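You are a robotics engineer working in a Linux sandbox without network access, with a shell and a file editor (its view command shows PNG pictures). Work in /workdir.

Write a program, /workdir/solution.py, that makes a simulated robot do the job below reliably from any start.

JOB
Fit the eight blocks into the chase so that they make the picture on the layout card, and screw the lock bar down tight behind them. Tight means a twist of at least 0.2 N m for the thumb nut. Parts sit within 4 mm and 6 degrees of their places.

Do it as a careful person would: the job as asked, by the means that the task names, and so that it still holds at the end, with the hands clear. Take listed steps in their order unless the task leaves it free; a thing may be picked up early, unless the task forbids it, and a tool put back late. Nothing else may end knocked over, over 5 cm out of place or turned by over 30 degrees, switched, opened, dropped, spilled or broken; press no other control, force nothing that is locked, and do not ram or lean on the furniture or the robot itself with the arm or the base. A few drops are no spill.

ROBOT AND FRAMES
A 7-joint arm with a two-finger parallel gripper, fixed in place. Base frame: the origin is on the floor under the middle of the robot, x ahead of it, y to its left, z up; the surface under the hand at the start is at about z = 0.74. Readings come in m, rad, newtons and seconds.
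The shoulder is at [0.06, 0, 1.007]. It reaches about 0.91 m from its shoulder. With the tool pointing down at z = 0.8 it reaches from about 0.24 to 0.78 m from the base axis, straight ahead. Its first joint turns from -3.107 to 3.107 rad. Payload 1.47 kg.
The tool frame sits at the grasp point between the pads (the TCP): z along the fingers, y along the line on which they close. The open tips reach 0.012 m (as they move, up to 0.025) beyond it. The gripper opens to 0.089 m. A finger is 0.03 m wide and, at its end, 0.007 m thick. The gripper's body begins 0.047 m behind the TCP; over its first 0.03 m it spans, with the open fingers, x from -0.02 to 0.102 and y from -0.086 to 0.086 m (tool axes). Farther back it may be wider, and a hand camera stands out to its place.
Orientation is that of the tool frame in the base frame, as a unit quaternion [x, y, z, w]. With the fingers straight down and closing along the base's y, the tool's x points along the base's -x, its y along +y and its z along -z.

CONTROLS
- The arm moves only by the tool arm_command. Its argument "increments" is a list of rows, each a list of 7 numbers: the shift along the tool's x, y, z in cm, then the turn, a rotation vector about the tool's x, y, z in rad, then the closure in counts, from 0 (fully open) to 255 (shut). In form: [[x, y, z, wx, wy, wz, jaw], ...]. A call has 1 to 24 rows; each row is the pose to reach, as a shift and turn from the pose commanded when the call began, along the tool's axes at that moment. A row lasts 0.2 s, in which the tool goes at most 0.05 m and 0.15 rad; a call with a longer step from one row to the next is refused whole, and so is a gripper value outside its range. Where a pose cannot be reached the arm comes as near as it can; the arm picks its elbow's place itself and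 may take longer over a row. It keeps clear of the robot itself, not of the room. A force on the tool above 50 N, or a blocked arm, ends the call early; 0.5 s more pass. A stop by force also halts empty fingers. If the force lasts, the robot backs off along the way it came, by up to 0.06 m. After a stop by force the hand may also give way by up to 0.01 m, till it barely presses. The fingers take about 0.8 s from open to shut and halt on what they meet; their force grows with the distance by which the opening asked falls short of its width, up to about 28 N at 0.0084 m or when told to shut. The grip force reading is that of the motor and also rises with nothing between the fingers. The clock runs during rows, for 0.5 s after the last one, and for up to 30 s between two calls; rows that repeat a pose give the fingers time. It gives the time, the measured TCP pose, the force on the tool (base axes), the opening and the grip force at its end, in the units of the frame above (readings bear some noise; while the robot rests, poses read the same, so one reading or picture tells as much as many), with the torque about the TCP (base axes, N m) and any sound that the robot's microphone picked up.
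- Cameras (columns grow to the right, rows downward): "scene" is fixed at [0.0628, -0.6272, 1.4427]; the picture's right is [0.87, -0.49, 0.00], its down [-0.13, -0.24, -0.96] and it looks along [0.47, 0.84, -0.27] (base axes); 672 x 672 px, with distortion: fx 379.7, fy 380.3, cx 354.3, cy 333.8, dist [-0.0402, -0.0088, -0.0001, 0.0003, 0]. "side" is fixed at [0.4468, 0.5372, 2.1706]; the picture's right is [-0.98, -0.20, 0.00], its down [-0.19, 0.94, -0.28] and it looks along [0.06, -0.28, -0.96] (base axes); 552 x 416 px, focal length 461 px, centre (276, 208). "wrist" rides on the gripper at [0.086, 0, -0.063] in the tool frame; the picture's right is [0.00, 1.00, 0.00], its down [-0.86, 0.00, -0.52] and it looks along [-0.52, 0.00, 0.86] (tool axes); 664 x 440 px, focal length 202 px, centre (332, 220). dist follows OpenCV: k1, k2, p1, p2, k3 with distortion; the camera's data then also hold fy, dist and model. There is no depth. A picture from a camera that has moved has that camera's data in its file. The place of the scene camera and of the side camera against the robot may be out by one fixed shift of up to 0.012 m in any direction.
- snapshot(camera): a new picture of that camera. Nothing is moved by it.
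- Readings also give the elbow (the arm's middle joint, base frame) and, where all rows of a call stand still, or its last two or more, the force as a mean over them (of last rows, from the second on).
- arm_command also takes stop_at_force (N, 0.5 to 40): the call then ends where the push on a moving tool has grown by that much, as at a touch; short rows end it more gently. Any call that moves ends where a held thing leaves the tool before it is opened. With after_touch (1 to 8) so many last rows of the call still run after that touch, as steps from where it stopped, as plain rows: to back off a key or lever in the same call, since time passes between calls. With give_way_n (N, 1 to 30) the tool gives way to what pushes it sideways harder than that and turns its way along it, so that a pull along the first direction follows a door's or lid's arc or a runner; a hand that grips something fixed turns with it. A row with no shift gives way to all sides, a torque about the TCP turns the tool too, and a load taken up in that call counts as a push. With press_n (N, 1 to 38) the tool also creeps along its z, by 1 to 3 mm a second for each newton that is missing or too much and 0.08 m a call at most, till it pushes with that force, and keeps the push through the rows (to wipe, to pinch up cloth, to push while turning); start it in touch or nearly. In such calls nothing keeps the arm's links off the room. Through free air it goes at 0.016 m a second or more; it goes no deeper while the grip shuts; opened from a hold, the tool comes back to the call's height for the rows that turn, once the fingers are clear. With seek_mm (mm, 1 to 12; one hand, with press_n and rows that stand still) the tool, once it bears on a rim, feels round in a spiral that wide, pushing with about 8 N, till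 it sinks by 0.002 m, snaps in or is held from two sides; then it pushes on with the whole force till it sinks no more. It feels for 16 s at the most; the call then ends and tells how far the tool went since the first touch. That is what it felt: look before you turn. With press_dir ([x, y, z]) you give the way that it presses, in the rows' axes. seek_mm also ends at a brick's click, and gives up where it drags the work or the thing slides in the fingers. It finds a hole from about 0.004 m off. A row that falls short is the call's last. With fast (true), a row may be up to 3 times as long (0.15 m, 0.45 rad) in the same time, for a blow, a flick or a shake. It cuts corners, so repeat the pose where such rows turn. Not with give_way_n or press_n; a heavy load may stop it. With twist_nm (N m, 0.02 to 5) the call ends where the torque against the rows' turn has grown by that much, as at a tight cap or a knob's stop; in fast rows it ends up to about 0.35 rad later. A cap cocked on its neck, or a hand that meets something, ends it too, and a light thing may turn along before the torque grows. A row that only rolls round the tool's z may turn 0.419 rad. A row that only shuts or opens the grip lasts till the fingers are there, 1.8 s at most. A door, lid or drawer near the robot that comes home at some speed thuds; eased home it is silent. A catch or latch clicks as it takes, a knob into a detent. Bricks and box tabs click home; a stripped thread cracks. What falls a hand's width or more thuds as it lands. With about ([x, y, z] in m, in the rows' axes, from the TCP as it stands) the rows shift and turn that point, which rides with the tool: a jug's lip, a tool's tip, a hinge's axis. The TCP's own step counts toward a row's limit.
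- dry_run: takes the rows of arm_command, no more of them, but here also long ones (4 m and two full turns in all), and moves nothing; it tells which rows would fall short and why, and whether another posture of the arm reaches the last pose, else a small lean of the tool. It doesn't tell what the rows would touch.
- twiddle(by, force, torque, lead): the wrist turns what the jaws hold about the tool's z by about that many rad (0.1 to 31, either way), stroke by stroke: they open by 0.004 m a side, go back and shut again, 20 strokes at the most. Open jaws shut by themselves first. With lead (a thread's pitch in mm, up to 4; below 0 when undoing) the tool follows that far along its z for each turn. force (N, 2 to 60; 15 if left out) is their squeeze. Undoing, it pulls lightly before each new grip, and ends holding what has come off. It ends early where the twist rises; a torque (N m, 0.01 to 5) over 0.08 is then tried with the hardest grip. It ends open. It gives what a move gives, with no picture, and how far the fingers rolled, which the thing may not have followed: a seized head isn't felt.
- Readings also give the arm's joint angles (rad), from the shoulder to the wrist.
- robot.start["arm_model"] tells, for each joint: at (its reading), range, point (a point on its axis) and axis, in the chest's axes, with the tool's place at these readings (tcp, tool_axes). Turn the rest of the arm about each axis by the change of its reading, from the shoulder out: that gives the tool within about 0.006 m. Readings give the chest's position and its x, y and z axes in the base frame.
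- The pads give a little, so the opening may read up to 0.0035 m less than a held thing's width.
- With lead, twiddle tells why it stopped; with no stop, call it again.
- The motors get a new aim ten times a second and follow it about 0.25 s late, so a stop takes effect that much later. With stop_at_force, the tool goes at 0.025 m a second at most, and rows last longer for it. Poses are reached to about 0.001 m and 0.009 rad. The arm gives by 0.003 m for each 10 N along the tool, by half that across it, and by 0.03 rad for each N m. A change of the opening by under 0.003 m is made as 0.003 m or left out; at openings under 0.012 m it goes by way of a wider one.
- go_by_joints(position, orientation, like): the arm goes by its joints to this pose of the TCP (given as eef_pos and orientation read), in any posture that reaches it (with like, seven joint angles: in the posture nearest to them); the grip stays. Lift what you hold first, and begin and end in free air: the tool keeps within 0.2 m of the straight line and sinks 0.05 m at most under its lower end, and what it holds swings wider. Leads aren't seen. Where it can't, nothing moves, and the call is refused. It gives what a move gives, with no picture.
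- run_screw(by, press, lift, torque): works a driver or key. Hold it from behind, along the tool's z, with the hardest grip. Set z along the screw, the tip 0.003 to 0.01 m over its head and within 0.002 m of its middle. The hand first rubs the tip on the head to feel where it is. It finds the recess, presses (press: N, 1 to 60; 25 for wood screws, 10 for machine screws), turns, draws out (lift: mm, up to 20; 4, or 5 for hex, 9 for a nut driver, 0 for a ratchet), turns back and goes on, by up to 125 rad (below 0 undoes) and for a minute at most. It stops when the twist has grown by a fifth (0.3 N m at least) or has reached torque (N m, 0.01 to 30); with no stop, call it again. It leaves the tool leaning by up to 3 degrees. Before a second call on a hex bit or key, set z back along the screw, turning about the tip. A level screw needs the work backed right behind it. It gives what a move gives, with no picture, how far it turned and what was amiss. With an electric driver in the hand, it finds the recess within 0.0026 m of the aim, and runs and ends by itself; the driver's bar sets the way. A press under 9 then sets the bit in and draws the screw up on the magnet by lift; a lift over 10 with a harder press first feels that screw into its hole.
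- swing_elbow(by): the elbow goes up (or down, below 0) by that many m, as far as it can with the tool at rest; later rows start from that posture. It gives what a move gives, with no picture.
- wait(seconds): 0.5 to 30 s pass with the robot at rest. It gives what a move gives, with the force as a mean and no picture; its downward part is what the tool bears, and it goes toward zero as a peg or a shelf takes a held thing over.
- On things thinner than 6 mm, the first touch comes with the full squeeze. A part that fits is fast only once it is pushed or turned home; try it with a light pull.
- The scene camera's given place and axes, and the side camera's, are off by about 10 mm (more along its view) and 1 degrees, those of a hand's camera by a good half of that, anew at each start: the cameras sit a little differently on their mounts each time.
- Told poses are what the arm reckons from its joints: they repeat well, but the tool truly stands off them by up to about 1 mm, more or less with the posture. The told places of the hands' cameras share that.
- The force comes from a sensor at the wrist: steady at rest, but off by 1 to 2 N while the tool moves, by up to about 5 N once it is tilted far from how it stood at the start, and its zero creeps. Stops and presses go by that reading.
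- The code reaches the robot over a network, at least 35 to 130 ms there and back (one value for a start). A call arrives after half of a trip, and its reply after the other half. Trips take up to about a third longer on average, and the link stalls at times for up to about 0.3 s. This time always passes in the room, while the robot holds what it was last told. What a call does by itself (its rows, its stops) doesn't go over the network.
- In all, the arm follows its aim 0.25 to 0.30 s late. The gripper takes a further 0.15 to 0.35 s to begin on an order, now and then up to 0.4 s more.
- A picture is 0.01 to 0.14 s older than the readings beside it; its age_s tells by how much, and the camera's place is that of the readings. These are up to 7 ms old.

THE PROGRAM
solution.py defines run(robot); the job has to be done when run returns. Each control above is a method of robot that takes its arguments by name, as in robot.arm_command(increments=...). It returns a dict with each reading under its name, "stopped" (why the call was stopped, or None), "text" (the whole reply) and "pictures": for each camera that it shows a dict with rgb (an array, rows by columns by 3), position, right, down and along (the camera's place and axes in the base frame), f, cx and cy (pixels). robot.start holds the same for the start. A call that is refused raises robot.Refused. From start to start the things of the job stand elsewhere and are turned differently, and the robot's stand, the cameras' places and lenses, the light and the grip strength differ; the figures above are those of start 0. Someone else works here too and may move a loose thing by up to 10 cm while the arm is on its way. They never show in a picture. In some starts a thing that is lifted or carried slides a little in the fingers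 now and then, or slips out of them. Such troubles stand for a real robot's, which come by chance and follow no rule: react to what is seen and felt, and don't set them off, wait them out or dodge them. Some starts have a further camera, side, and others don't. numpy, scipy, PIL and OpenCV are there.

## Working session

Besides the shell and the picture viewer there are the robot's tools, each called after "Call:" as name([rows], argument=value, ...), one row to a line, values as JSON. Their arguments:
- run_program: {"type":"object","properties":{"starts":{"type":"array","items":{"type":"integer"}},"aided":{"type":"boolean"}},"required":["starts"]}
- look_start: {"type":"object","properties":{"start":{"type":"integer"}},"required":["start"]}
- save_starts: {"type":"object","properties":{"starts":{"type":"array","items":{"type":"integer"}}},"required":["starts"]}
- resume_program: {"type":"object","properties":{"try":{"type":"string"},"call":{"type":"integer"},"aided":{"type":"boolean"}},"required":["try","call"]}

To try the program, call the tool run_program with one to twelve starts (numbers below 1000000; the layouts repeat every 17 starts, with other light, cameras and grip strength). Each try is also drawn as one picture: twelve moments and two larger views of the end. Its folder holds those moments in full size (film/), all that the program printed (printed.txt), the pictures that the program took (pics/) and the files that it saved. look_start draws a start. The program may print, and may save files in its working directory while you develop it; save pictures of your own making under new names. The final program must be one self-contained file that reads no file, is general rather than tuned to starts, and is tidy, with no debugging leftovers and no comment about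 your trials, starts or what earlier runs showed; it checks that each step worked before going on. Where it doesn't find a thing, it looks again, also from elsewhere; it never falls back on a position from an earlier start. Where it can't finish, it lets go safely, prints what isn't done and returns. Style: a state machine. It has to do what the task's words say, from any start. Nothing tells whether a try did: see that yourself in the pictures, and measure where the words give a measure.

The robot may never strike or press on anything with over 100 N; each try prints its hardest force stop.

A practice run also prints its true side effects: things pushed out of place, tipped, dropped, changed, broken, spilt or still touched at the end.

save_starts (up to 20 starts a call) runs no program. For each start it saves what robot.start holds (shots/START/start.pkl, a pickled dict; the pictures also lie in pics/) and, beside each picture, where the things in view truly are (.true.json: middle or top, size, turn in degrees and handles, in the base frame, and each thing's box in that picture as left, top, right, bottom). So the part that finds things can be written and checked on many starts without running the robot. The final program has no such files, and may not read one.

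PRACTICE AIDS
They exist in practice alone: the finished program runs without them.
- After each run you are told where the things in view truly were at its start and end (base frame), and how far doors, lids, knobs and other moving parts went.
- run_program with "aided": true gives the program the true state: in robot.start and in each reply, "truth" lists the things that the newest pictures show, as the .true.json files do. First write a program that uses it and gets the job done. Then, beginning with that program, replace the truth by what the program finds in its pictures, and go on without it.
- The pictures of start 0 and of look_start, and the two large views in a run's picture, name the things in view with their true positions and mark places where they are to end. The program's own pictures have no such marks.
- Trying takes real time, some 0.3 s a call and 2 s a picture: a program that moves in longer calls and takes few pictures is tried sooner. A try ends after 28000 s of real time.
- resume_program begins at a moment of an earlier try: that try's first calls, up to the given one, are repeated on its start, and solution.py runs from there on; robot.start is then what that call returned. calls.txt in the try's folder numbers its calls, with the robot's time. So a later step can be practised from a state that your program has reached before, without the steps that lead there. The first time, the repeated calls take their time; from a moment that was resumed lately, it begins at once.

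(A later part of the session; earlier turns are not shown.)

```bash
cd /workdir && cat src/30_view.py src/40_world.py
```

```text
# --------------------------------------------------------------------------- pictures
# A body is a (pose, boxes) pair.

class Eye:
    """What is learnt about the hand camera: its error on the mount and its colour balance."""

    def __init__(self):
        self.mount = np.eye(4)
        self.gains = np.ones(3, np.float32)

    def balance(self, view):
        colours = view.raw[::4, ::4].reshape(-1, 3)
        teal = colours[colours[:, 1:].min(1) > 1.2 * colours[:, 0] + 5]
        if len(teal) > 1000:
            self.gains = np.float32(PAINTS["table"] / np.median(teal, 0))


class View:
    """A picture of the hand camera, with the tool pose and finger gap it was taken at."""

    def __init__(self, picture, tool, gap, eye):
        axes = np.stack([picture["right"], picture["down"], picture["along"]], 1)
        self.told = rigid(Rotation.from_matrix(axes).as_matrix(), picture["position"])
        self.raw = np.ascontiguousarray(picture["rgb"], np.float32)
        self.focal = picture["f"]
        self.centre = np.array([picture["cx"], picture["cy"]]) - 0.5
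        self.size = np.array(self.raw.shape[1::-1])
        self.tool, self.eye = tool, eye
        self.gripper = (tool, np.vstack([finger_boxes(gap), PALM_BOXES[:1]]))

    @property
    def pose(self):
        return self.told @ self.eye.mount

    def project(self, points, pose=None):
        """Pixels of base-frame points; those behind the camera land far outside."""
        local = carry(inverse(self.pose if pose is None else pose), points)
        depth = local[..., 2:]
        pixels = self.centre + self.focal * local[..., :2] / np.maximum(depth, 0.005)
        return np.where(depth > 0.005, pixels, -4000.0)

    def shows(self, pixels):
        return np.all((pixels > 3) & (pixels < self.size - 4), -1)

    def colours(self, pixels):
        grid = np.float32(pixels)
        return self.eye.gains * cv2.remap(self.raw, grid[..., 0], grid[..., 1], cv2.INTER_LINEAR,
                                          borderMode=cv2.BORDER_REPLICATE)

    def hits(self, points, bodies):
        """The share of the way to each point at which the line of sight first meets a body."""
        first = np.full(len(points), np.inf)
        for pose, boxes in bodies:
            start = carry(inverse(pose), self.pose[:3, 3])
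            pace = 1 / (carry(inverse(pose), points) - start + 1e-12)[:, None]
            low, high = (boxes[..., 0] - start) * pace, (boxes[..., 1] - start) * pace
            enter, leave = np.minimum(low, high).max(-1), np.maximum(low, high).min(-1)
            first = np.minimum(first, np.where((enter < leave) & (leave > 0), enter, np.inf).min(1))
        return first

    def open_pixels(self, bodies):
        """Mask of the pixels that neither the gripper nor one of the bodies fills."""
        mask = np.ones(self.raw.shape[:2], np.uint8)
        for pose, boxes in [self.gripper] + bodies:
            for box in boxes:
                pixels = self.project(carry(pose, box_edges(box, 0.02)))
                pixels = pixels[np.abs(pixels).max(1) < 3000]
                if len(pixels):
                    cv2.fillConvexPoly(mask, cv2.convexHull(np.int32(pixels)), 0)
        return cv2.erode(mask, np.ones((5, 5), np.uint8), borderValue=0)


# --------------------------------------------------------------------------- fitting edges

@dataclass
class Trace:
    """Where the marks of a thing were found in one view."""
    view: View
    points: np.ndarray
    pixels: np.ndarray
    normals: np.ndarray
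    rim: np.ndarray
    sought: np.ndarray

    def misses(self, pose, camera=None):
        seen = self.view.project(carry(pose, self.points), camera)
        return np.sum((seen - self.pixels) * self.normals, 1)

    def agreement(self, pose):
        """The share of the marks that lie on their edges; inner marks and rim count alike."""
        good = np.abs(self.misses(pose)) < 0.8
        shares = [np.sum(good & (self.rim == rim)) / np.sum(self.sought == rim)
                  for rim in (False, True) if np.sum(self.sought == rim) >= 8]
        return np.mean(shares) if shares else 0.0


def visible_marks(view, pose, marks, own, covers, backs):
    """The marks that a view shows, with their pixels and their outward normals in the picture."""
    camera = view.pose
    marks = marks.copy()
    sight = carry(inverse(pose), camera[:3, 3]) - np.nan_to_num(marks["point"])
    facing = np.sum(sight * marks["outward"], 1) > 0
    marks["point"][facing, 2] = marks["foot"][facing]
    marks = marks[np.isfinite(marks["point"][:, 2])]
    points = carry(pose, marks["point"])
    pixels = view.project(points)
    along, outward = (view.project(carry(pose, marks["point"] + 1e-4 * marks[way])) - pixels
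                      for way in ("along", "outward"))
    normals = along[:, ::-1] * [-1, 1] / (np.linalg.norm(along, axis=1, keepdims=True) + 1e-12)
    normals *= np.sign(np.sum(normals * outward, 1, keepdims=True))
    depth = (points - camera[:3, 3]) @ camera[:3, 2:3]
    aside = 2.5 * depth / view.focal * (normals @ camera[:3, :2].T)
    front = [view.gripper] + covers + backs
    itself = [(pose, own)] if len(own) else []
    keep = (view.shows(pixels) & (view.hits(points - aside, front) > 0.99)
            & (view.hits(points + aside, front) > 0.99)
            & np.where(marks["rim"], np.isinf(view.hits(points + aside, itself + backs)),
                       view.hits(points, itself) > 0.97))
    return marks[keep], pixels[keep], normals[keep]


def trace_marks(view, pose, marks, reach, own=(), covers=(), backs=()):
    """Look across each mark for its edge, up to so many pixels away.

    Bodies in covers may hide marks; those in backs also spoil a rim that is seen against them.
    """
    marks, pixels, normals = visible_marks(view, pose, marks, own, list(covers), list(backs))
    if not len(marks):
        return Trace(view, marks["point"], pixels, normals, marks["rim"], marks["rim"])
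    offsets = np.arange(-reach - 2, reach + 2.01, 0.25)
    across = pixels[:, None] + offsets[None, :, None] * normals[:, None]
    along = normals[:, None, ::-1] * [-1, 1]
    profile = sum(view.colours(across + side * along) for side in (-0.8, 0, 0.8)) / 3
    contrast = profile[:, :4].mean(1) - profile[:, -4:].mean(1)
    contrast /= np.linalg.norm(contrast, axis=1, keepdims=True) + 5
    channel = np.where(marks["channel"].any(1, keepdims=True), marks["channel"], contrast)
    drop = -4 * gaussian_filter1d(np.einsum("nkc,nc->nk", profile, channel), 2.6, order=1)
    best = 8 + np.argmax((drop * np.exp(-0.5 * (offsets / reach) ** 2))[:, 8:-8], 1)
    rows = np.arange(len(best))
    for _ in range(4):
        best += (drop[rows, best + 1] > drop[rows, best]).astype(int)
        best -= (drop[rows, best - 1] > drop[rows, best]).astype(int)
    before, peak, after = drop[rows, best - 1], drop[rows, best], drop[rows, best + 1]
    vertex = np.clip(0.5 * (before - after) / np.minimum(before - 2 * peak + after, -1e-6), -1, 1)
    found = pixels + (offsets[best] + 0.25 * vertex)[:, None] * normals
    clear = peak > 3.0
    return Trace(view, marks["point"][clear], found[clear], normals[clear], marks["rim"][clear],
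                 marks["rim"])


def robust_fit(misses, start, spread, scale):
    """Minimise edge misses in pixels; spread is how far each unknown is expected from 0."""
    x, spread = np.array(start, float), np.asarray(spread, float)
    for _ in range(8):
        miss = misses(x)
        slopes = np.stack([(misses(x + 1e-5 * unit) - miss) / 1e-5 for unit in np.eye(len(x))], 1)
        weight = 1 / (1 + (miss / scale) ** 2) ** 1.5
        step = np.linalg.solve(slopes.T @ (slopes * weight[:, None]) + np.diag(spread ** -2),
                               slopes.T @ (miss * weight) + x / spread ** 2)
        x -= step
        if np.abs(step).max() < 2e-5:
            break
    return x


@dataclass
class Fit:
    pose: np.ndarray
    agreement: float
    trace: Trace


def fit_marks(view, posed, spread, marks, reaches, **bodies):
    """Fit the pose posed(x) of a thing to a view."""
    x = np.zeros(len(spread))
    for reach in reaches:
        trace = trace_marks(view, posed(x), marks, reach, **bodies)
        if len(trace.points) < 10:
            return Fit(posed(x), 0.0, trace)
        x = robust_fit(lambda y: trace.misses(posed(y)), x, spread, 0.5 * reach)
    return Fit(posed(x), trace.agreement(posed(x)), trace)


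def fit_level(view, pose, marks, reaches, spread=0.01, **bodies):
    """Fit a thing that stays level and, but for the arm's own error, at its height."""
    return fit_marks(view, lambda x: pose @ shift(*x), (spread, spread, 0.4 * MM, 20 * spread),
                     marks, reaches, **bodies)


def calibrate(traces, chase, eye, height_spread):
    """Solve for the camera's error on its mount and the chase's pose from several views."""
    def posed(x):
        return chase @ shift(*x[6:10])

    def misses(x):
        mount = nudge(x[:6])
        return np.concatenate([trace.misses(shift(*slack) @ posed(x), trace.view.told @ mount)
                               for trace, slack in zip(traces, x[10:].reshape(-1, 3))])

    spread = [0.01] * 6 + [0.02, 0.02, height_spread, 0.1] + [0.0001] * 3 * len(traces)
    x = np.r_[six_of(eye.mount), np.zeros(len(spread) - 6)]
    for scale in (8, 2, 0.6):
        x = robust_fit(misses, x, spread, scale)
    eye.mount = nudge(x[:6])
    return posed(x), np.median(np.abs(misses(x)))


# --------------------------------------------------------------------------- finding things

def paint_shares(colours):
    """For each colour, how likely it is each of the paints."""
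    def features(rgb):
        total = rgb.sum(-1, keepdims=True) + 30
        return np.concatenate([(rgb + 10) / total / 0.024, np.log(total) / 0.3], -1)

    known = features(np.float32(list(PAINTS.values())))
    odds = features(colours) @ known.T - 0.5 * np.sum(known ** 2, 1)
    odds = np.exp(odds - odds.max(-1, keepdims=True))
    return odds / odds.sum(-1, keepdims=True)


class Plan:
    """A level plane seen from straight above, pieced together from views, as shares of paints."""
    STEP = 2 * MM

    def __init__(self, views, middle, half, z, bodies=()):
        count = int(half / self.STEP)
        self.origin, self.z = np.asarray(middle) - count * self.STEP, z
        x, y = np.meshgrid(*[np.arange(2 * count + 1) * self.STEP] * 2, indexing="ij")
        self.points = np.stack([x + self.origin[0], y + self.origin[1], 0 * x + z], -1)
        colours, best = np.zeros(self.points.shape, np.float32), np.zeros(x.shape)
        for view in views:
            pixels = np.float32(view.project(self.points))
            sight = view.pose[:3, 3] - self.points
            sharpness = sight[..., 2] / np.linalg.norm(sight, axis=-1) ** 3
            sharpness *= cv2.remap(view.open_pixels(list(bodies)), pixels[..., 0], pixels[..., 1],
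                                   cv2.INTER_NEAREST)
            better = sharpness > best
            colours[better], best[better] = view.colours(pixels)[better], sharpness[better]
        self.seen = best > 0
        self.shares = paint_shares(colours) * self.seen[..., None]
        self.table = self.table_top()
        self.shares *= cv2.dilate(self.table, np.ones((9, 9), np.uint8))[..., None]

    def layer(self, paints):
        return self.shares[..., [list(PAINTS).index(paint) for paint in paints]].sum(-1)

    def table_top(self):
        """Mask of the table top, with the things that stand on it."""
        bare = cv2.erode(np.uint8(self.layer(["table"]) > 0.6), np.ones((5, 5), np.uint8))
        mask = np.zeros_like(bare)
        if bare.any():
            cv2.fillConvexPoly(mask, cv2.convexHull(cv2.findNonZero(bare)), 1)
        return mask

    def blank(self, pose, boxes):
        """Take a known thing out, so that no other is found in its place."""
        near = np.linalg.norm(self.points[..., :2] - pose[:2, 3], axis=-1) < 0.09
        near[near] = footprint_distance(carry(inverse(pose), self.points[near]), boxes) < MM
        self.shares[near] = 0

    def scores(self, layers, pattern, cells, yaw):
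        total, (width, height) = 0, self.seen.shape
        for layer, (weight, points, _) in zip(layers, pattern):
            offsets = np.rint(points @ shift(yaw=yaw)[:2, :2].T / self.STEP).astype(int)
            index = (cells @ [height, 1])[:, None] + offsets @ [height, 1]
            total = total + weight * layer.take(index, mode="clip").mean(1)
        return total / sum(entry[0] for entry in pattern)

    def matches(self, pattern, count, stride=2, turns=36):
        """The best (score, level pose) pairs for a pattern."""
        layers = [self.layer(paints) for _, _, paints in pattern]
        main = layers[int(np.argmax([weight * ("table" not in paints)
                                     for weight, _, paints in pattern]))]
        size = int(np.linalg.norm(pattern[0][1], axis=1).min() / self.STEP) * 2 + 15
        likely = cv2.blur(main, (size, size)) > 0.06
        cells = np.argwhere(likely[::stride, ::stride]) * stride
        if not len(cells):
            return []
        yaws = np.arange(turns) * 2 * np.pi / turns
        scores = np.array([self.scores(layers, pattern, cells, yaw) for yaw in yaws])
        found = []
        for _ in range(count):
            turn, cell = np.unravel_index(np.argmax(scores), scores.shape)
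            scores[np.ix_(np.abs(wrap(yaws - yaws[turn])) < 0.6,
                          np.abs(cells - cells[cell]).max(1) < 4 * stride)] = 0
            near = cells[cell] + lattice((-stride, stride), (-stride, stride), 1).astype(int)
            tried = yaws[turn] + np.linspace(-1, 1, 7) * 2 * np.pi / turns
            close = np.array([self.scores(layers, pattern, near, yaw) for yaw in tried])
            turn, cell = np.unravel_index(np.argmax(close), close.shape)
            found.append((close.max(), shift(*self.origin + near[cell] * self.STEP, self.z,
                                             tried[turn])))
        return sorted(found, key=lambda match: -match[0])


# --------------------------------------------------------------------------- what is where

CARD_MARGIN = 5 * MM
HEIGHT_WORTH = np.array([1, 1, 1.5])


class World:
    """Where the chase, the card and the parts are, as far as the pictures have told."""

    def __init__(self):
        self.eye = Eye()
        self.parts = make_parts()
        self.bar = next(part for part in self.parts if part.kind == "bar")
        self.table = TABLE
        self.chase = None
        self.card = None
        self.table_plan = None

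    def card_body(self):
        return self.card @ CARD_FACE, CARD_BOXES

    def part_bodies(self, *left_out):
        return [(part.pose, part.boxes) for part in self.parts
                if part.pose is not None and part not in left_out]

    def loose(self):
        return [part for part in self.parts if not part.fitted]

    def movable(self):
        """The parts that may be taken up: once the lock bar is in, what is fitted stays."""
        return self.loose() if self.bar.fitted else self.parts

    def offset_of(self, part):
        """The shift and the turn by which a part lies off its place."""
        return six_of(inverse(self.chase @ part.home) @ part.pose)

    def lag_of(self, part):
        """How far the hindmost corner of a part still has to go toward the closed end."""
        corners = box_edges(np.stack([part.boxes[..., 0].min(0), part.boxes[..., 1].max(0)], 1), 1)
        return (carry(nudge(self.offset_of(part)), corners) - corners)[:, 1].max()

    def in_place(self, part):
        offset = np.abs(self.offset_of(part))
        return offset[:3].max() < 2.8 * MM and (part.kind == "nut" or offset[3:].max() < 0.06)

    def in_chase(self, part):
        points = carry(inverse(self.chase) @ part.pose, part.boxes.mean(2))
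        return footprint_distance(points, PLATE_BOXES).min() < 0

    def best_view(self, views, pose):
        """The view that shows a spot best."""
        spot = carry(pose, np.c_[disc(np.zeros(2), 0.03, 8), np.full(8, 0.02)])

        def worth(view):
            shown = view.shows(view.project(spot)) & (view.hits(spot, [view.gripper]) > 1)
            sight = view.pose[:3, 3] - pose[:3, 3]
            return shown.mean() ** 4 * sight[2] / np.linalg.norm(sight) ** 3

        return max(views, key=worth)

    # The chase and the card

    def trace_chase(self, view, reaches=(8, 4, 2, 1.5)):
        return fit_marks(view, lambda x: self.chase @ nudge(x), [0.01] * 5 + [0.1], CHASE_MARKS,
                         reaches, backs=self.part_bodies())

    def find_chase(self, views, middle):
        matches = Plan(views, middle, 0.6, self.table + 0.015).matches(CHASE_PATTERN, 2, 4, 60)
        if matches and matches[0][0] > 0.78:
            self.chase = at_height(matches[0][1], self.table + PLATE)
            if not self.calibrate(views, 0.0002):
                self.chase = None

    def calibrate(self, views, height_spread):
        """Learn the camera's error and the chase's pose together. Tells whether they agree."""
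        fits = [self.trace_chase(view) for view in views]
        traces = [fit.trace for fit in fits if fit.agreement > 0.5 and len(fit.trace.points) > 90]
        if not traces:
            return False
        self.chase, miss = calibrate(traces, self.chase, self.eye, height_spread)
        self.table = self.chase[2, 3] - PLATE
        return miss < 0.45

    def find_card(self, views):
        plan = Plan(views, self.chase[:2, 3], 0.65, self.table)
        for score, pose in plan.matches(CARD_PATTERN, 1, 4, 120):
            fits = [self.trace_card(view, pose, (8, 4, 2)) for view in views]
            fit = max(fits, key=lambda one: one.agreement * len(one.trace.points))
            if score > 0.85 and fit.agreement > 0.5:
                self.card, self.table_plan = fit.pose @ inverse(CARD_FACE), plan

    @staticmethod
    def trace_card(view, pose, reaches):
        return fit_marks(view, lambda x: pose @ shift(x[0], x[1], 0, x[2]) @ CARD_FACE,
                         (0.02, 0.02, 0.1), CARD_MARKS, reaches)

    # The parts

    def surroundings(self, part):
        fixed, others = [(self.chase, CHASE_BOXES), self.card_body()], self.part_bodies(part)
        if part.kind == "nut":
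            return dict(own=part.boxes, covers=fixed + others)
        return dict(own=part.boxes, covers=fixed, backs=others)

    def ground_at(self, pose):
        x, y = carry(inverse(self.chase), pose[:3, 3])[:2]
        on_bar = self.bar.fitted and y > 5 * CELL
        return self.table + (PLATE + on_bar * BAR_TOP) * (abs(x) < INNER and 0 < y < 0.17)

    def trace_part(self, view, part, pose, slack):
        """Fit a level part that lies within so many metres of a pose."""
        reach = np.clip(slack * view.focal / np.linalg.norm((view.pose - pose)[:3, 3]), 2, 9)
        pose = pose if part.fitted else at_height(pose, self.ground_at(pose))
        return fit_level(view, pose, part.marks, (reach, (reach + 1) / 2, 1.5, 1.5),
                         **self.surroundings(part))

    def search(self, parts, views, middle, half, least_worth):
        """Look for parts in a square of the table. Gives those that were found."""
        if not parts:
            return []
        plan = Plan(views, middle, half, self.table + BLOCK_TOP, [self.card_body()])
        for pose, boxes in self.part_bodies(*parts):
            plan.blank(pose, boxes)
        found = []
        for part in sorted(parts, key=lambda one: (one.kind == "nut", -len(one.marks),
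                                                   one.pose is not None)):
            fits = []
            for score, top in plan.matches(part.pattern, 4, turns=1 if part.kind == "nut" else 36):
                if score > 0.5:
                    view = self.best_view(views, top)
                    fit = self.trace_part(view, part, self.lowered(view, part, top), 4 * MM)
                    fits.append((score + fit.agreement, fit, top))
            worth, fit, top = max(fits, key=lambda entry: entry[0], default=(0, None, None))
            if worth > least_worth:
                part.pose = fit.pose
                plan.blank(top, part.boxes)
                found.append(part)
        return found

    def lowered(self, view, part, top):
        """The pose of a part whose face was seen along the line of sight to a level pose."""
        ground, camera = self.ground_at(top), view.pose[:3, 3]
        share = (ground + part.face - camera[2]) / (top[2, 3] - camera[2])
        return shift(*(camera + share * (top[:3, 3] - camera))[:2], ground, yaw_of(top))

    def in_sight(self, view, part):
        """Whether a view shows enough of a part's place to tell if the part is there."""
        face = np.vstack([points for _, points, _ in part.pattern[:-1]])
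        face = carry(part.pose, np.c_[face, np.full(len(face), part.face)])
        shown = view.shows(view.project(face)) & (view.hits(face, [view.gripper]) > 1)
        sight = view.pose[:3, 3] - face.mean(0)
        distance = np.linalg.norm(sight)
        return shown.mean() > 0.6 and distance < 0.26 and sight[2] > 0.45 * distance

    def observe(self, view, held=None):
        """Bring the places of the parts near the hand up to date. Gives those that were seen."""
        seen = []
        for part in self.parts:
            if part is not held and part.pose is not None and self.in_sight(view, part):
                fit = self.trace_part(view, part, part.pose, (1.5 if part.fitted else 4) * MM)
                if fit.agreement > 0.7:
                    part.pose = fit.pose
                    seen.append(part)
                elif not part.fitted:
                    part.pose = None
        unseen = [part for part in self.loose() if part not in seen and part is not held]
        return seen + self.search(unseen, [view], view.tool[:2, 3], 0.16, 1.4)

    # Room for the hand

    def room(self, tool, gap, left_out=(), cargo=None):
        """How far the hand, and the points of a cargo in its frame, stay from everything."""
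        points = hand_points(round(gap / MM))
        points = carry(tool, points if cargo is None else np.vstack([points, cargo]))
        card, boxes = self.card_body()
        least = min(box_distance(carry(inverse(card), points), boxes).min() - CARD_MARGIN,
                    HEIGHT_WORTH[2] * (points[:, 2].min() - self.table))
        low = points[points[:, 2] < self.table + 0.07]
        for pose, boxes in [(self.chase, CHASE_BOXES)] + self.part_bodies(*left_out):
            if len(low) and apart(pose, tool) < 0.3:
                least = min(least, box_distance(carry(inverse(pose), low) * HEIGHT_WORTH,
                                                boxes * HEIGHT_WORTH[:, None]).min())
        return least

    def on_table(self, spot, margin):
        plan = self.table_plan
        cells = np.rint((disc(spot, margin) - plan.origin) / plan.STEP).astype(int)
        return (cells.min() >= 0 and cells.max() < len(plan.table)
                and plan.table[cells[:, 0], cells[:, 1]].all())
```

```bash
cd /workdir && cat src/50_arm.py src/60_plan.py
```

```text
# --------------------------------------------------------------------------- the arm

class Chain:
    """The arm's kinematics, for postures that keep the elbow over the line to the hand."""

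    def __init__(self, start):
        model = start["arm_model"]
        chest = rigid(np.array(start["chest axes"]).T, start["chest position"])
        self.at = np.array(model["at"])
        self.range = np.array(model["range"])
        self.points = carry(chest, model["point"])
        self.axes = np.array(model["axis"]) @ chest[:3, :3].T
        self.axes /= np.linalg.norm(self.axes, axis=1, keepdims=True)
        axes = Rotation.from_matrix(np.array(model["tool_axes"]).T).as_matrix()
        self.tool = chest @ rigid(axes, model["tcp"])
        self.shoulder = self.points[1]

    def polar(self, pose):
        """A tool pose as distance, bearing, height, twist of the wrist and two angles of lean."""
        x, y = pose[:2, 3] - self.shoulder[:2]
        upright = shift(yaw=-np.arctan2(y, x)) @ pose @ DOWN
        lean = np.cross([0, 0, 1], upright[:3, 2]) / np.sinc(tilt_of(upright) / np.pi)
        twist = yaw_of(nudge([0, 0, 0, *-lean]) @ upright)
        return np.array([np.hypot(x, y), np.arctan2(y, x), pose[2, 3], twist, *lean[:2]])

    def posed(self, polar):
        distance, bearing, height, twist, *lean = polar
        return (shift(*self.shoulder[:2], 0, bearing) @ nudge([distance, 0, height, *lean, 0])
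                @ shift(yaw=twist) @ DOWN)

    def sweep(self, start, goal):
        """Poses, a row apart, on the way round the shoulder between two polar poses."""
        way = np.abs(goal - start)
        length = np.linalg.norm([way[0], way[1] * max(start[0], goal[0]), way[2]])
        turn = abs((goal - start)[[1, 3]].sum()) + np.linalg.norm(way[4:]) + 0.5 * way[1]
        count = int(max(length / 0.03, turn / 0.12)) + 1
        return [self.posed(start + (goal - start) * (row + 1) / count) for row in range(count)]

    def forward(self, joints):
        """The tool pose and the point and axis of each joint."""
        turns = Rotation.from_rotvec(self.axes * (joints - self.at)[:, None]).as_matrix()
        link, points, axes = np.eye(4), [], []
        for turn, point, axis in zip(turns, self.points, self.axes):
            points.append(link[:3, :3] @ point + link[:3, 3])
            axes.append(link[:3, :3] @ axis)
            link = link @ rigid(turn, point - turn @ point)
        return link @ self.tool, np.array(points), np.array(axes)

    def solve(self, pose):
        """Joint angles that reach a pose well inside their ranges, or None."""
        _, bearing, _, twist, _, _ = self.polar(pose)
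        joints = np.array([bearing, 0.3, 0, 1.9, 0, 0.95, -twist])
        for _ in range(25):
            tool, points, axes = self.forward(joints)
            turn = cv2.Rodrigues(pose[:3, :3] @ tool[:3, :3].T)[0].ravel()
            error = np.r_[pose[:3, 3] - tool[:3, 3], 0.3 * turn]
            if np.abs(error).max() < 1e-4:
                joints[6] = wrap(joints[6])
                room = np.minimum(joints - self.range[:, 0], self.range[:, 1] - joints)
                return joints if room.min() > 0.1 and room[6] > 0.3 and joints[3] > 0.72 else None
            slopes = np.vstack([np.cross(axes, tool[:3, 3] - points).T, 0.3 * axes.T])
            slopes[:, 2] = 0
            step = slopes.T @ np.linalg.solve(slopes @ slopes.T + 1e-5 * np.eye(6), error)
            joints = joints + step * min(1, 0.4 / np.abs(step).max())
        return None


JAW_GAPS = np.array([0, 7.9, 16.1, 22.8, 32.9, 43.9, 54.0, 67.9, 78.0, 88.8]) * MM
JAW_COUNTS = np.array([255, 230, 210, 190, 160, 130, 100, 60, 30, 0])


class Arm:
    """Moves in base-frame poses, on top of the robot's relative rows."""

    def __init__(self, robot):
        self.robot = robot
        self.chain = Chain(robot.start)
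        self.note(robot.start)
        self.aim = self.tool
        self.camera = carry(inverse(self.tool), robot.start["pictures"]["wrist"]["position"])
        self.jaw = int(np.interp(self.gap, JAW_GAPS, JAW_COUNTS))

    def note(self, reply):
        self.reply = reply
        self.tool = rigid(Rotation.from_quat(reply["orientation"]).as_matrix(), reply["eef_pos"])
        self.gap = reply["finger_gap"]
        self.joints = np.array(reply["joint angles"])
        self.force = np.array(reply["force"])

    def follow(self, poses, **options):
        """Go through poses, a row each. Tells whether the last one was reached."""
        for first in range(0, len(poses), 24):
            batch = np.array([self.aim] + list(poses[first:first + 24]))
            rows = [np.r_[six_of(inverse(self.aim) @ pose) * [100, 100, 100, 1, 1, 1]].tolist()
                    + [self.jaw] for pose in batch[1:]]
            self.note(self.robot.arm_command(increments=rows, **options))
            if self.reply["stopped"]:
                self.aim = self.tool
                return False
            free = np.abs(self.force * [1, 1, 0.6]).max() < 1.5
            self.aim = between(batch[-1], self.tool, 0.2 * free)
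        return True

    def line(self, goal, step=0.02, **options):
        way = six_of(inverse(self.aim) @ goal)
        count = int(max(np.linalg.norm(way[:3]) / step, np.linalg.norm(way[3:]) / 0.12)) + 1
        return self.follow([between(self.aim, goal, (row + 1) / count) for row in range(count)],
                           **options)

    def feel(self, goal, force=3.0, step=2 * MM):
        """Move slowly toward a goal. Tells whether something was met on the way."""
        return not self.line(goal, step, stop_at_force=force)

    def settle(self, goal, tolerance=0.45 * MM):
        """Go to a goal in free air and trim away what the motors' steps leave over."""
        self.line(goal, 0.01)
        for _ in range(5):
            miss = six_of(inverse(self.tool) @ goal)
            if np.abs(miss * [1, 1, 0.6, 0.06, 0.06, 0.08]).max() < tolerance:
                return
            aim = self.aim @ nudge(0.7 * miss)
            self.follow([aim])
            self.aim = aim

    def roll(self, angle, step, **options):
        """Turn about the tool's z. Tells whether the turn went all the way."""
        count = int(abs(angle) / step) + 1
        return self.follow([self.aim @ shift(yaw=angle * (row + 1) / count)
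                            for row in range(count)], **options)

    def open_to(self, gap):
        self.jaw = int(round(np.interp(gap, JAW_GAPS, JAW_COUNTS)))
        self.work_fingers()

    def work_fingers(self):
        self.note(self.robot.arm_command(increments=[[0, 0, 0, 0, 0, 0, self.jaw]]))

    def jump(self, goal):
        """Go by the joints to a goal in free air, ending with the elbow up."""
        joints = self.chain.solve(goal)
        self.note(self.robot.go_by_joints(
            position=goal[:3, 3].tolist(), like=joints.tolist(),
            orientation=Rotation.from_matrix(goal[:3, :3]).as_quat().tolist()))
        self.aim = self.tool if self.reply["stopped"] else goal
        return not self.reply["stopped"]

    def snapshot(self, eye):
        """A view of the hand camera, taken once the arm is at rest."""
        for _ in range(3):
            view = View(self.robot.snapshot(camera="wrist")["pictures"]["wrist"],
                        self.tool, self.gap, eye)
            if np.linalg.norm(view.told[:3, 3] - carry(self.tool, self.camera)) < 0.4 * MM:
                break
            self.note(self.robot.wait(seconds=0.5))
        return view


# --------------------------------------------------------------------------- planning

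CARRY_HEIGHT = 45 * MM
FINGER_ROOM = 2 * MM
RELEASE = 5.5 * MM
SET_BACK = 17.5 * MM
LEANS = (0.0, -0.2, 0.2, -0.35, 0.35, -0.5, 0.5)


def body_points(boxes, spacing=0.013):
    return np.vstack([box_edges(box, spacing) for box in boxes])


class Planner:
    """Chooses grips, spots and ways that the arm reaches and that touch nothing."""

    def __init__(self, world, chain):
        self.world, self.chain = world, chain

    def lifted(self, part_pose):
        return at_height(part_pose, self.world.table + CARRY_HEIGHT)

    def reaches(self, tool):
        return abs(self.chain.polar(tool)[3]) < 2.7 and self.chain.solve(tool) is not None

    def workable(self, part, pose, grip, opening, left_out=()):
        """Whether the hand can come down on a part at a pose and work its fingers there."""
        tool = pose @ grip.tool
        return (all(self.world.room(tool, gap, [part, *left_out]) > FINGER_ROOM
                    for gap in (opening, (opening + grip.width) / 2, grip.width))
                and self.reaches(tool) and self.reaches(self.lifted(pose) @ grip.tool))

    def goal(self, part, grip):
        return self.world.chase @ shift(y=grip.set_back) @ part.home

    def fitting_grips(self, part):
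        """The grips with which a part can be put in its place, the best first."""
        grips = grips_of(part)
        if part.kind == "nut":
            return grips
        if part.kind == "block":
            grips += [replace(grip, set_back=SET_BACK, cost=grip.cost + 0.02) for grip in grips]
        grips = [grip for grip in grips
                 if self.workable(part, self.goal(part, grip), grip, grip.width + RELEASE)]
        return sorted(grips, key=lambda grip: grip.cost)

    def pick(self, part, pose, grips, left_out=()):
        """The best of some grips that can be taken on a part at a pose, with its opening."""
        def effort(grip):
            return grip.cost + 2 * MM * abs(self.chain.polar(pose @ grip.tool)[3]) ** 1.5

        for spare in (14 * MM, 8 * MM):
            for grip in sorted(grips, key=effort):
                opening = min(grip.width + spare, FULL_GAP)
                if self.workable(part, pose, grip, opening, left_out):
                    return replace(grip, opening=opening)
        return None

    def clearing(self, part):
        """The part, or else a neighbour that keeps the fingers from it, with a grip to move it."""
        def grip_on(one, left_out=()):
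            return self.pick(one, one.pose, grips_of(one, LEANS), left_out)

        near = [other for other in self.world.movable() if other.pose is not None
                and other is not part and apart(other.pose, part.pose) < 0.11]
        near.sort(key=lambda other: (other.fitted, apart(other.pose, part.pose)))
        for one in itertools.chain([part], (other for other in near if grip_on(part, [other])), near):
            grip = grip_on(one)
            if grip is not None:
                return one, grip
        raise Trouble(f"the fingers cannot get at the {part.name}")

    def free_spot(self, part, grip, near):
        """A pose on the open table where a held part can be put down and taken up anew."""
        world = self.world
        grips = self.fitting_grips(part) or grips_of(part)
        size = np.abs(part.boxes[:, :2]).max()
        spots = sorted(world.chase[:2, 3] + lattice((-0.5, 0.5), (-0.5, 0.5), 0.02),
                       key=lambda spot: np.linalg.norm(spot - near[:2, 3]))
        bodies = world.part_bodies(part) + [(world.chase, PLATE_BOXES)]
        for spot in spots:
            distance, bearing = self.chain.polar(shift(*spot) @ DOWN)[:2]
            point = np.array([[*spot, world.table]])
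            if (0.33 < distance < 0.62 and world.on_table(spot, size + 0.04)
                    and all(footprint_distance(carry(inverse(pose), point), boxes) > size + 0.035
                            for pose, boxes in bodies)
                    and box_distance(carry(inverse(world.card_body()[0]), point),
                                     CARD_BOXES).min() > size + 0.05):
                for twist in (0, 0.8, -0.8, 1.6, -1.6):
                    pose = shift(*point[0], bearing + twist - yaw_of(grip.tool))
                    if (self.workable(part, pose, grip, grip.width + RELEASE)
                            and self.pick(part, pose, grips)):
                        return pose
        raise Trouble(f"no free spot for the {part.name}")

    def route(self, start, goal, gap, held=None, cargo=None):
        """Poses from a start to a goal; where the card is in the way they pass near the robot."""
        def room(pose):
            return self.world.room(pose, gap, [held], cargo)

        need = min(0.012, room(start) - 2 * MM, room(goal) - 2 * MM)
        first, last = self.chain.polar(start), self.chain.polar(goal)
        ways = [[first, last]]
        for distance in (0.55, 0.48, 0.41, 0.34):
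            inner = [np.r_[min(distance, end[0]), end[1:]] for end in (first, last)]
            ways.append([first, *inner, last])
        for way in ways:
            poses = [pose for leg in zip(way, way[1:]) for pose in self.chain.sweep(*leg)]
            if all(room(pose) > need for pose in poses):
                return poses
        raise Trouble("no clear way for the hand")

    def entry(self, part, set_back):
        """The offset from its place at which a block passes its neighbours with most room."""
        world = self.world
        offsets = lattice((-3 * MM, 3 * MM), (set_back, set_back + 5 * MM), 0.25 * MM)
        own = np.unique(body_points(part.boxes)[:, :2], axis=0) + part.home[:2, 3]
        room = np.full(len(offsets), 2.5 * MM)
        for other in world.parts:
            if other.fitted:
                local = inverse(other.pose) @ world.chase
                points = (offsets[:, None] + own).reshape(-1, 2) @ local[:2, :2].T + local[:2, 3]
                room = np.minimum(room, footprint_distance(points, other.boxes)
                                  .reshape(len(offsets), -1).min(1))
        wanted = np.array([0, max(set_back, 2.5 * MM)])
        return offsets[np.argmax(room - 0.1 * np.abs(offsets - wanted).sum(1))]

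    def twister(self, nut, yaw):
        """The tool pose that has the finger tips round the head of a nut on its stud."""
        return self.world.chase @ nut.home @ tips_at([0, 0, 16 * MM], yaw, NUT_WIDTH)

    def stroke(self, nut):
        """The widest run of hand yaws over which a nut on its stud can be turned."""
        def clear(yaw):
            tool = self.twister(nut, yaw)
            return (self.world.room(tool, NUT_WIDTH + RELEASE, [nut]) > FINGER_ROOM
                    and self.reaches(tool))

        runs = []
        for side in (0, 180):
            yaws = np.radians(side + np.arange(-45, 46, 5))
            runs += [list(run) for free, run in itertools.groupby(yaws, clear) if free]
        widest = max(runs, key=len, default=[])
        if len(widest) < 5:
            raise Trouble(f"no room to turn the {nut.name}")
        return widest[0], widest[-1]

    def pusher(self, part):
        """The tool pose with the shut fingers just behind a block in the chase."""
        world = self.world
        back = part.boxes[:, 1, 1].max()
        row = part.boxes[part.boxes[:, 1, 1] > back - MM][:, 0]
        places = np.arange(row.min() + 4 * MM, row.max() - 4 * MM, 2 * MM)
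        for place in sorted(places, key=lambda x: abs(x - part.boxes[:, 0].mean())):
            point = carry(inverse(world.chase) @ part.pose, [place, back + 16 * MM, 0])
            for yaw in (0, np.pi):
                tool = world.chase @ tips_at([*point[:2], 5 * MM], yaw, 0.0)
                if world.room(tool, 0.0, [part]) > FINGER_ROOM and self.reaches(tool):
                    return tool
        raise Trouble(f"no room to push the {part.name}")
```

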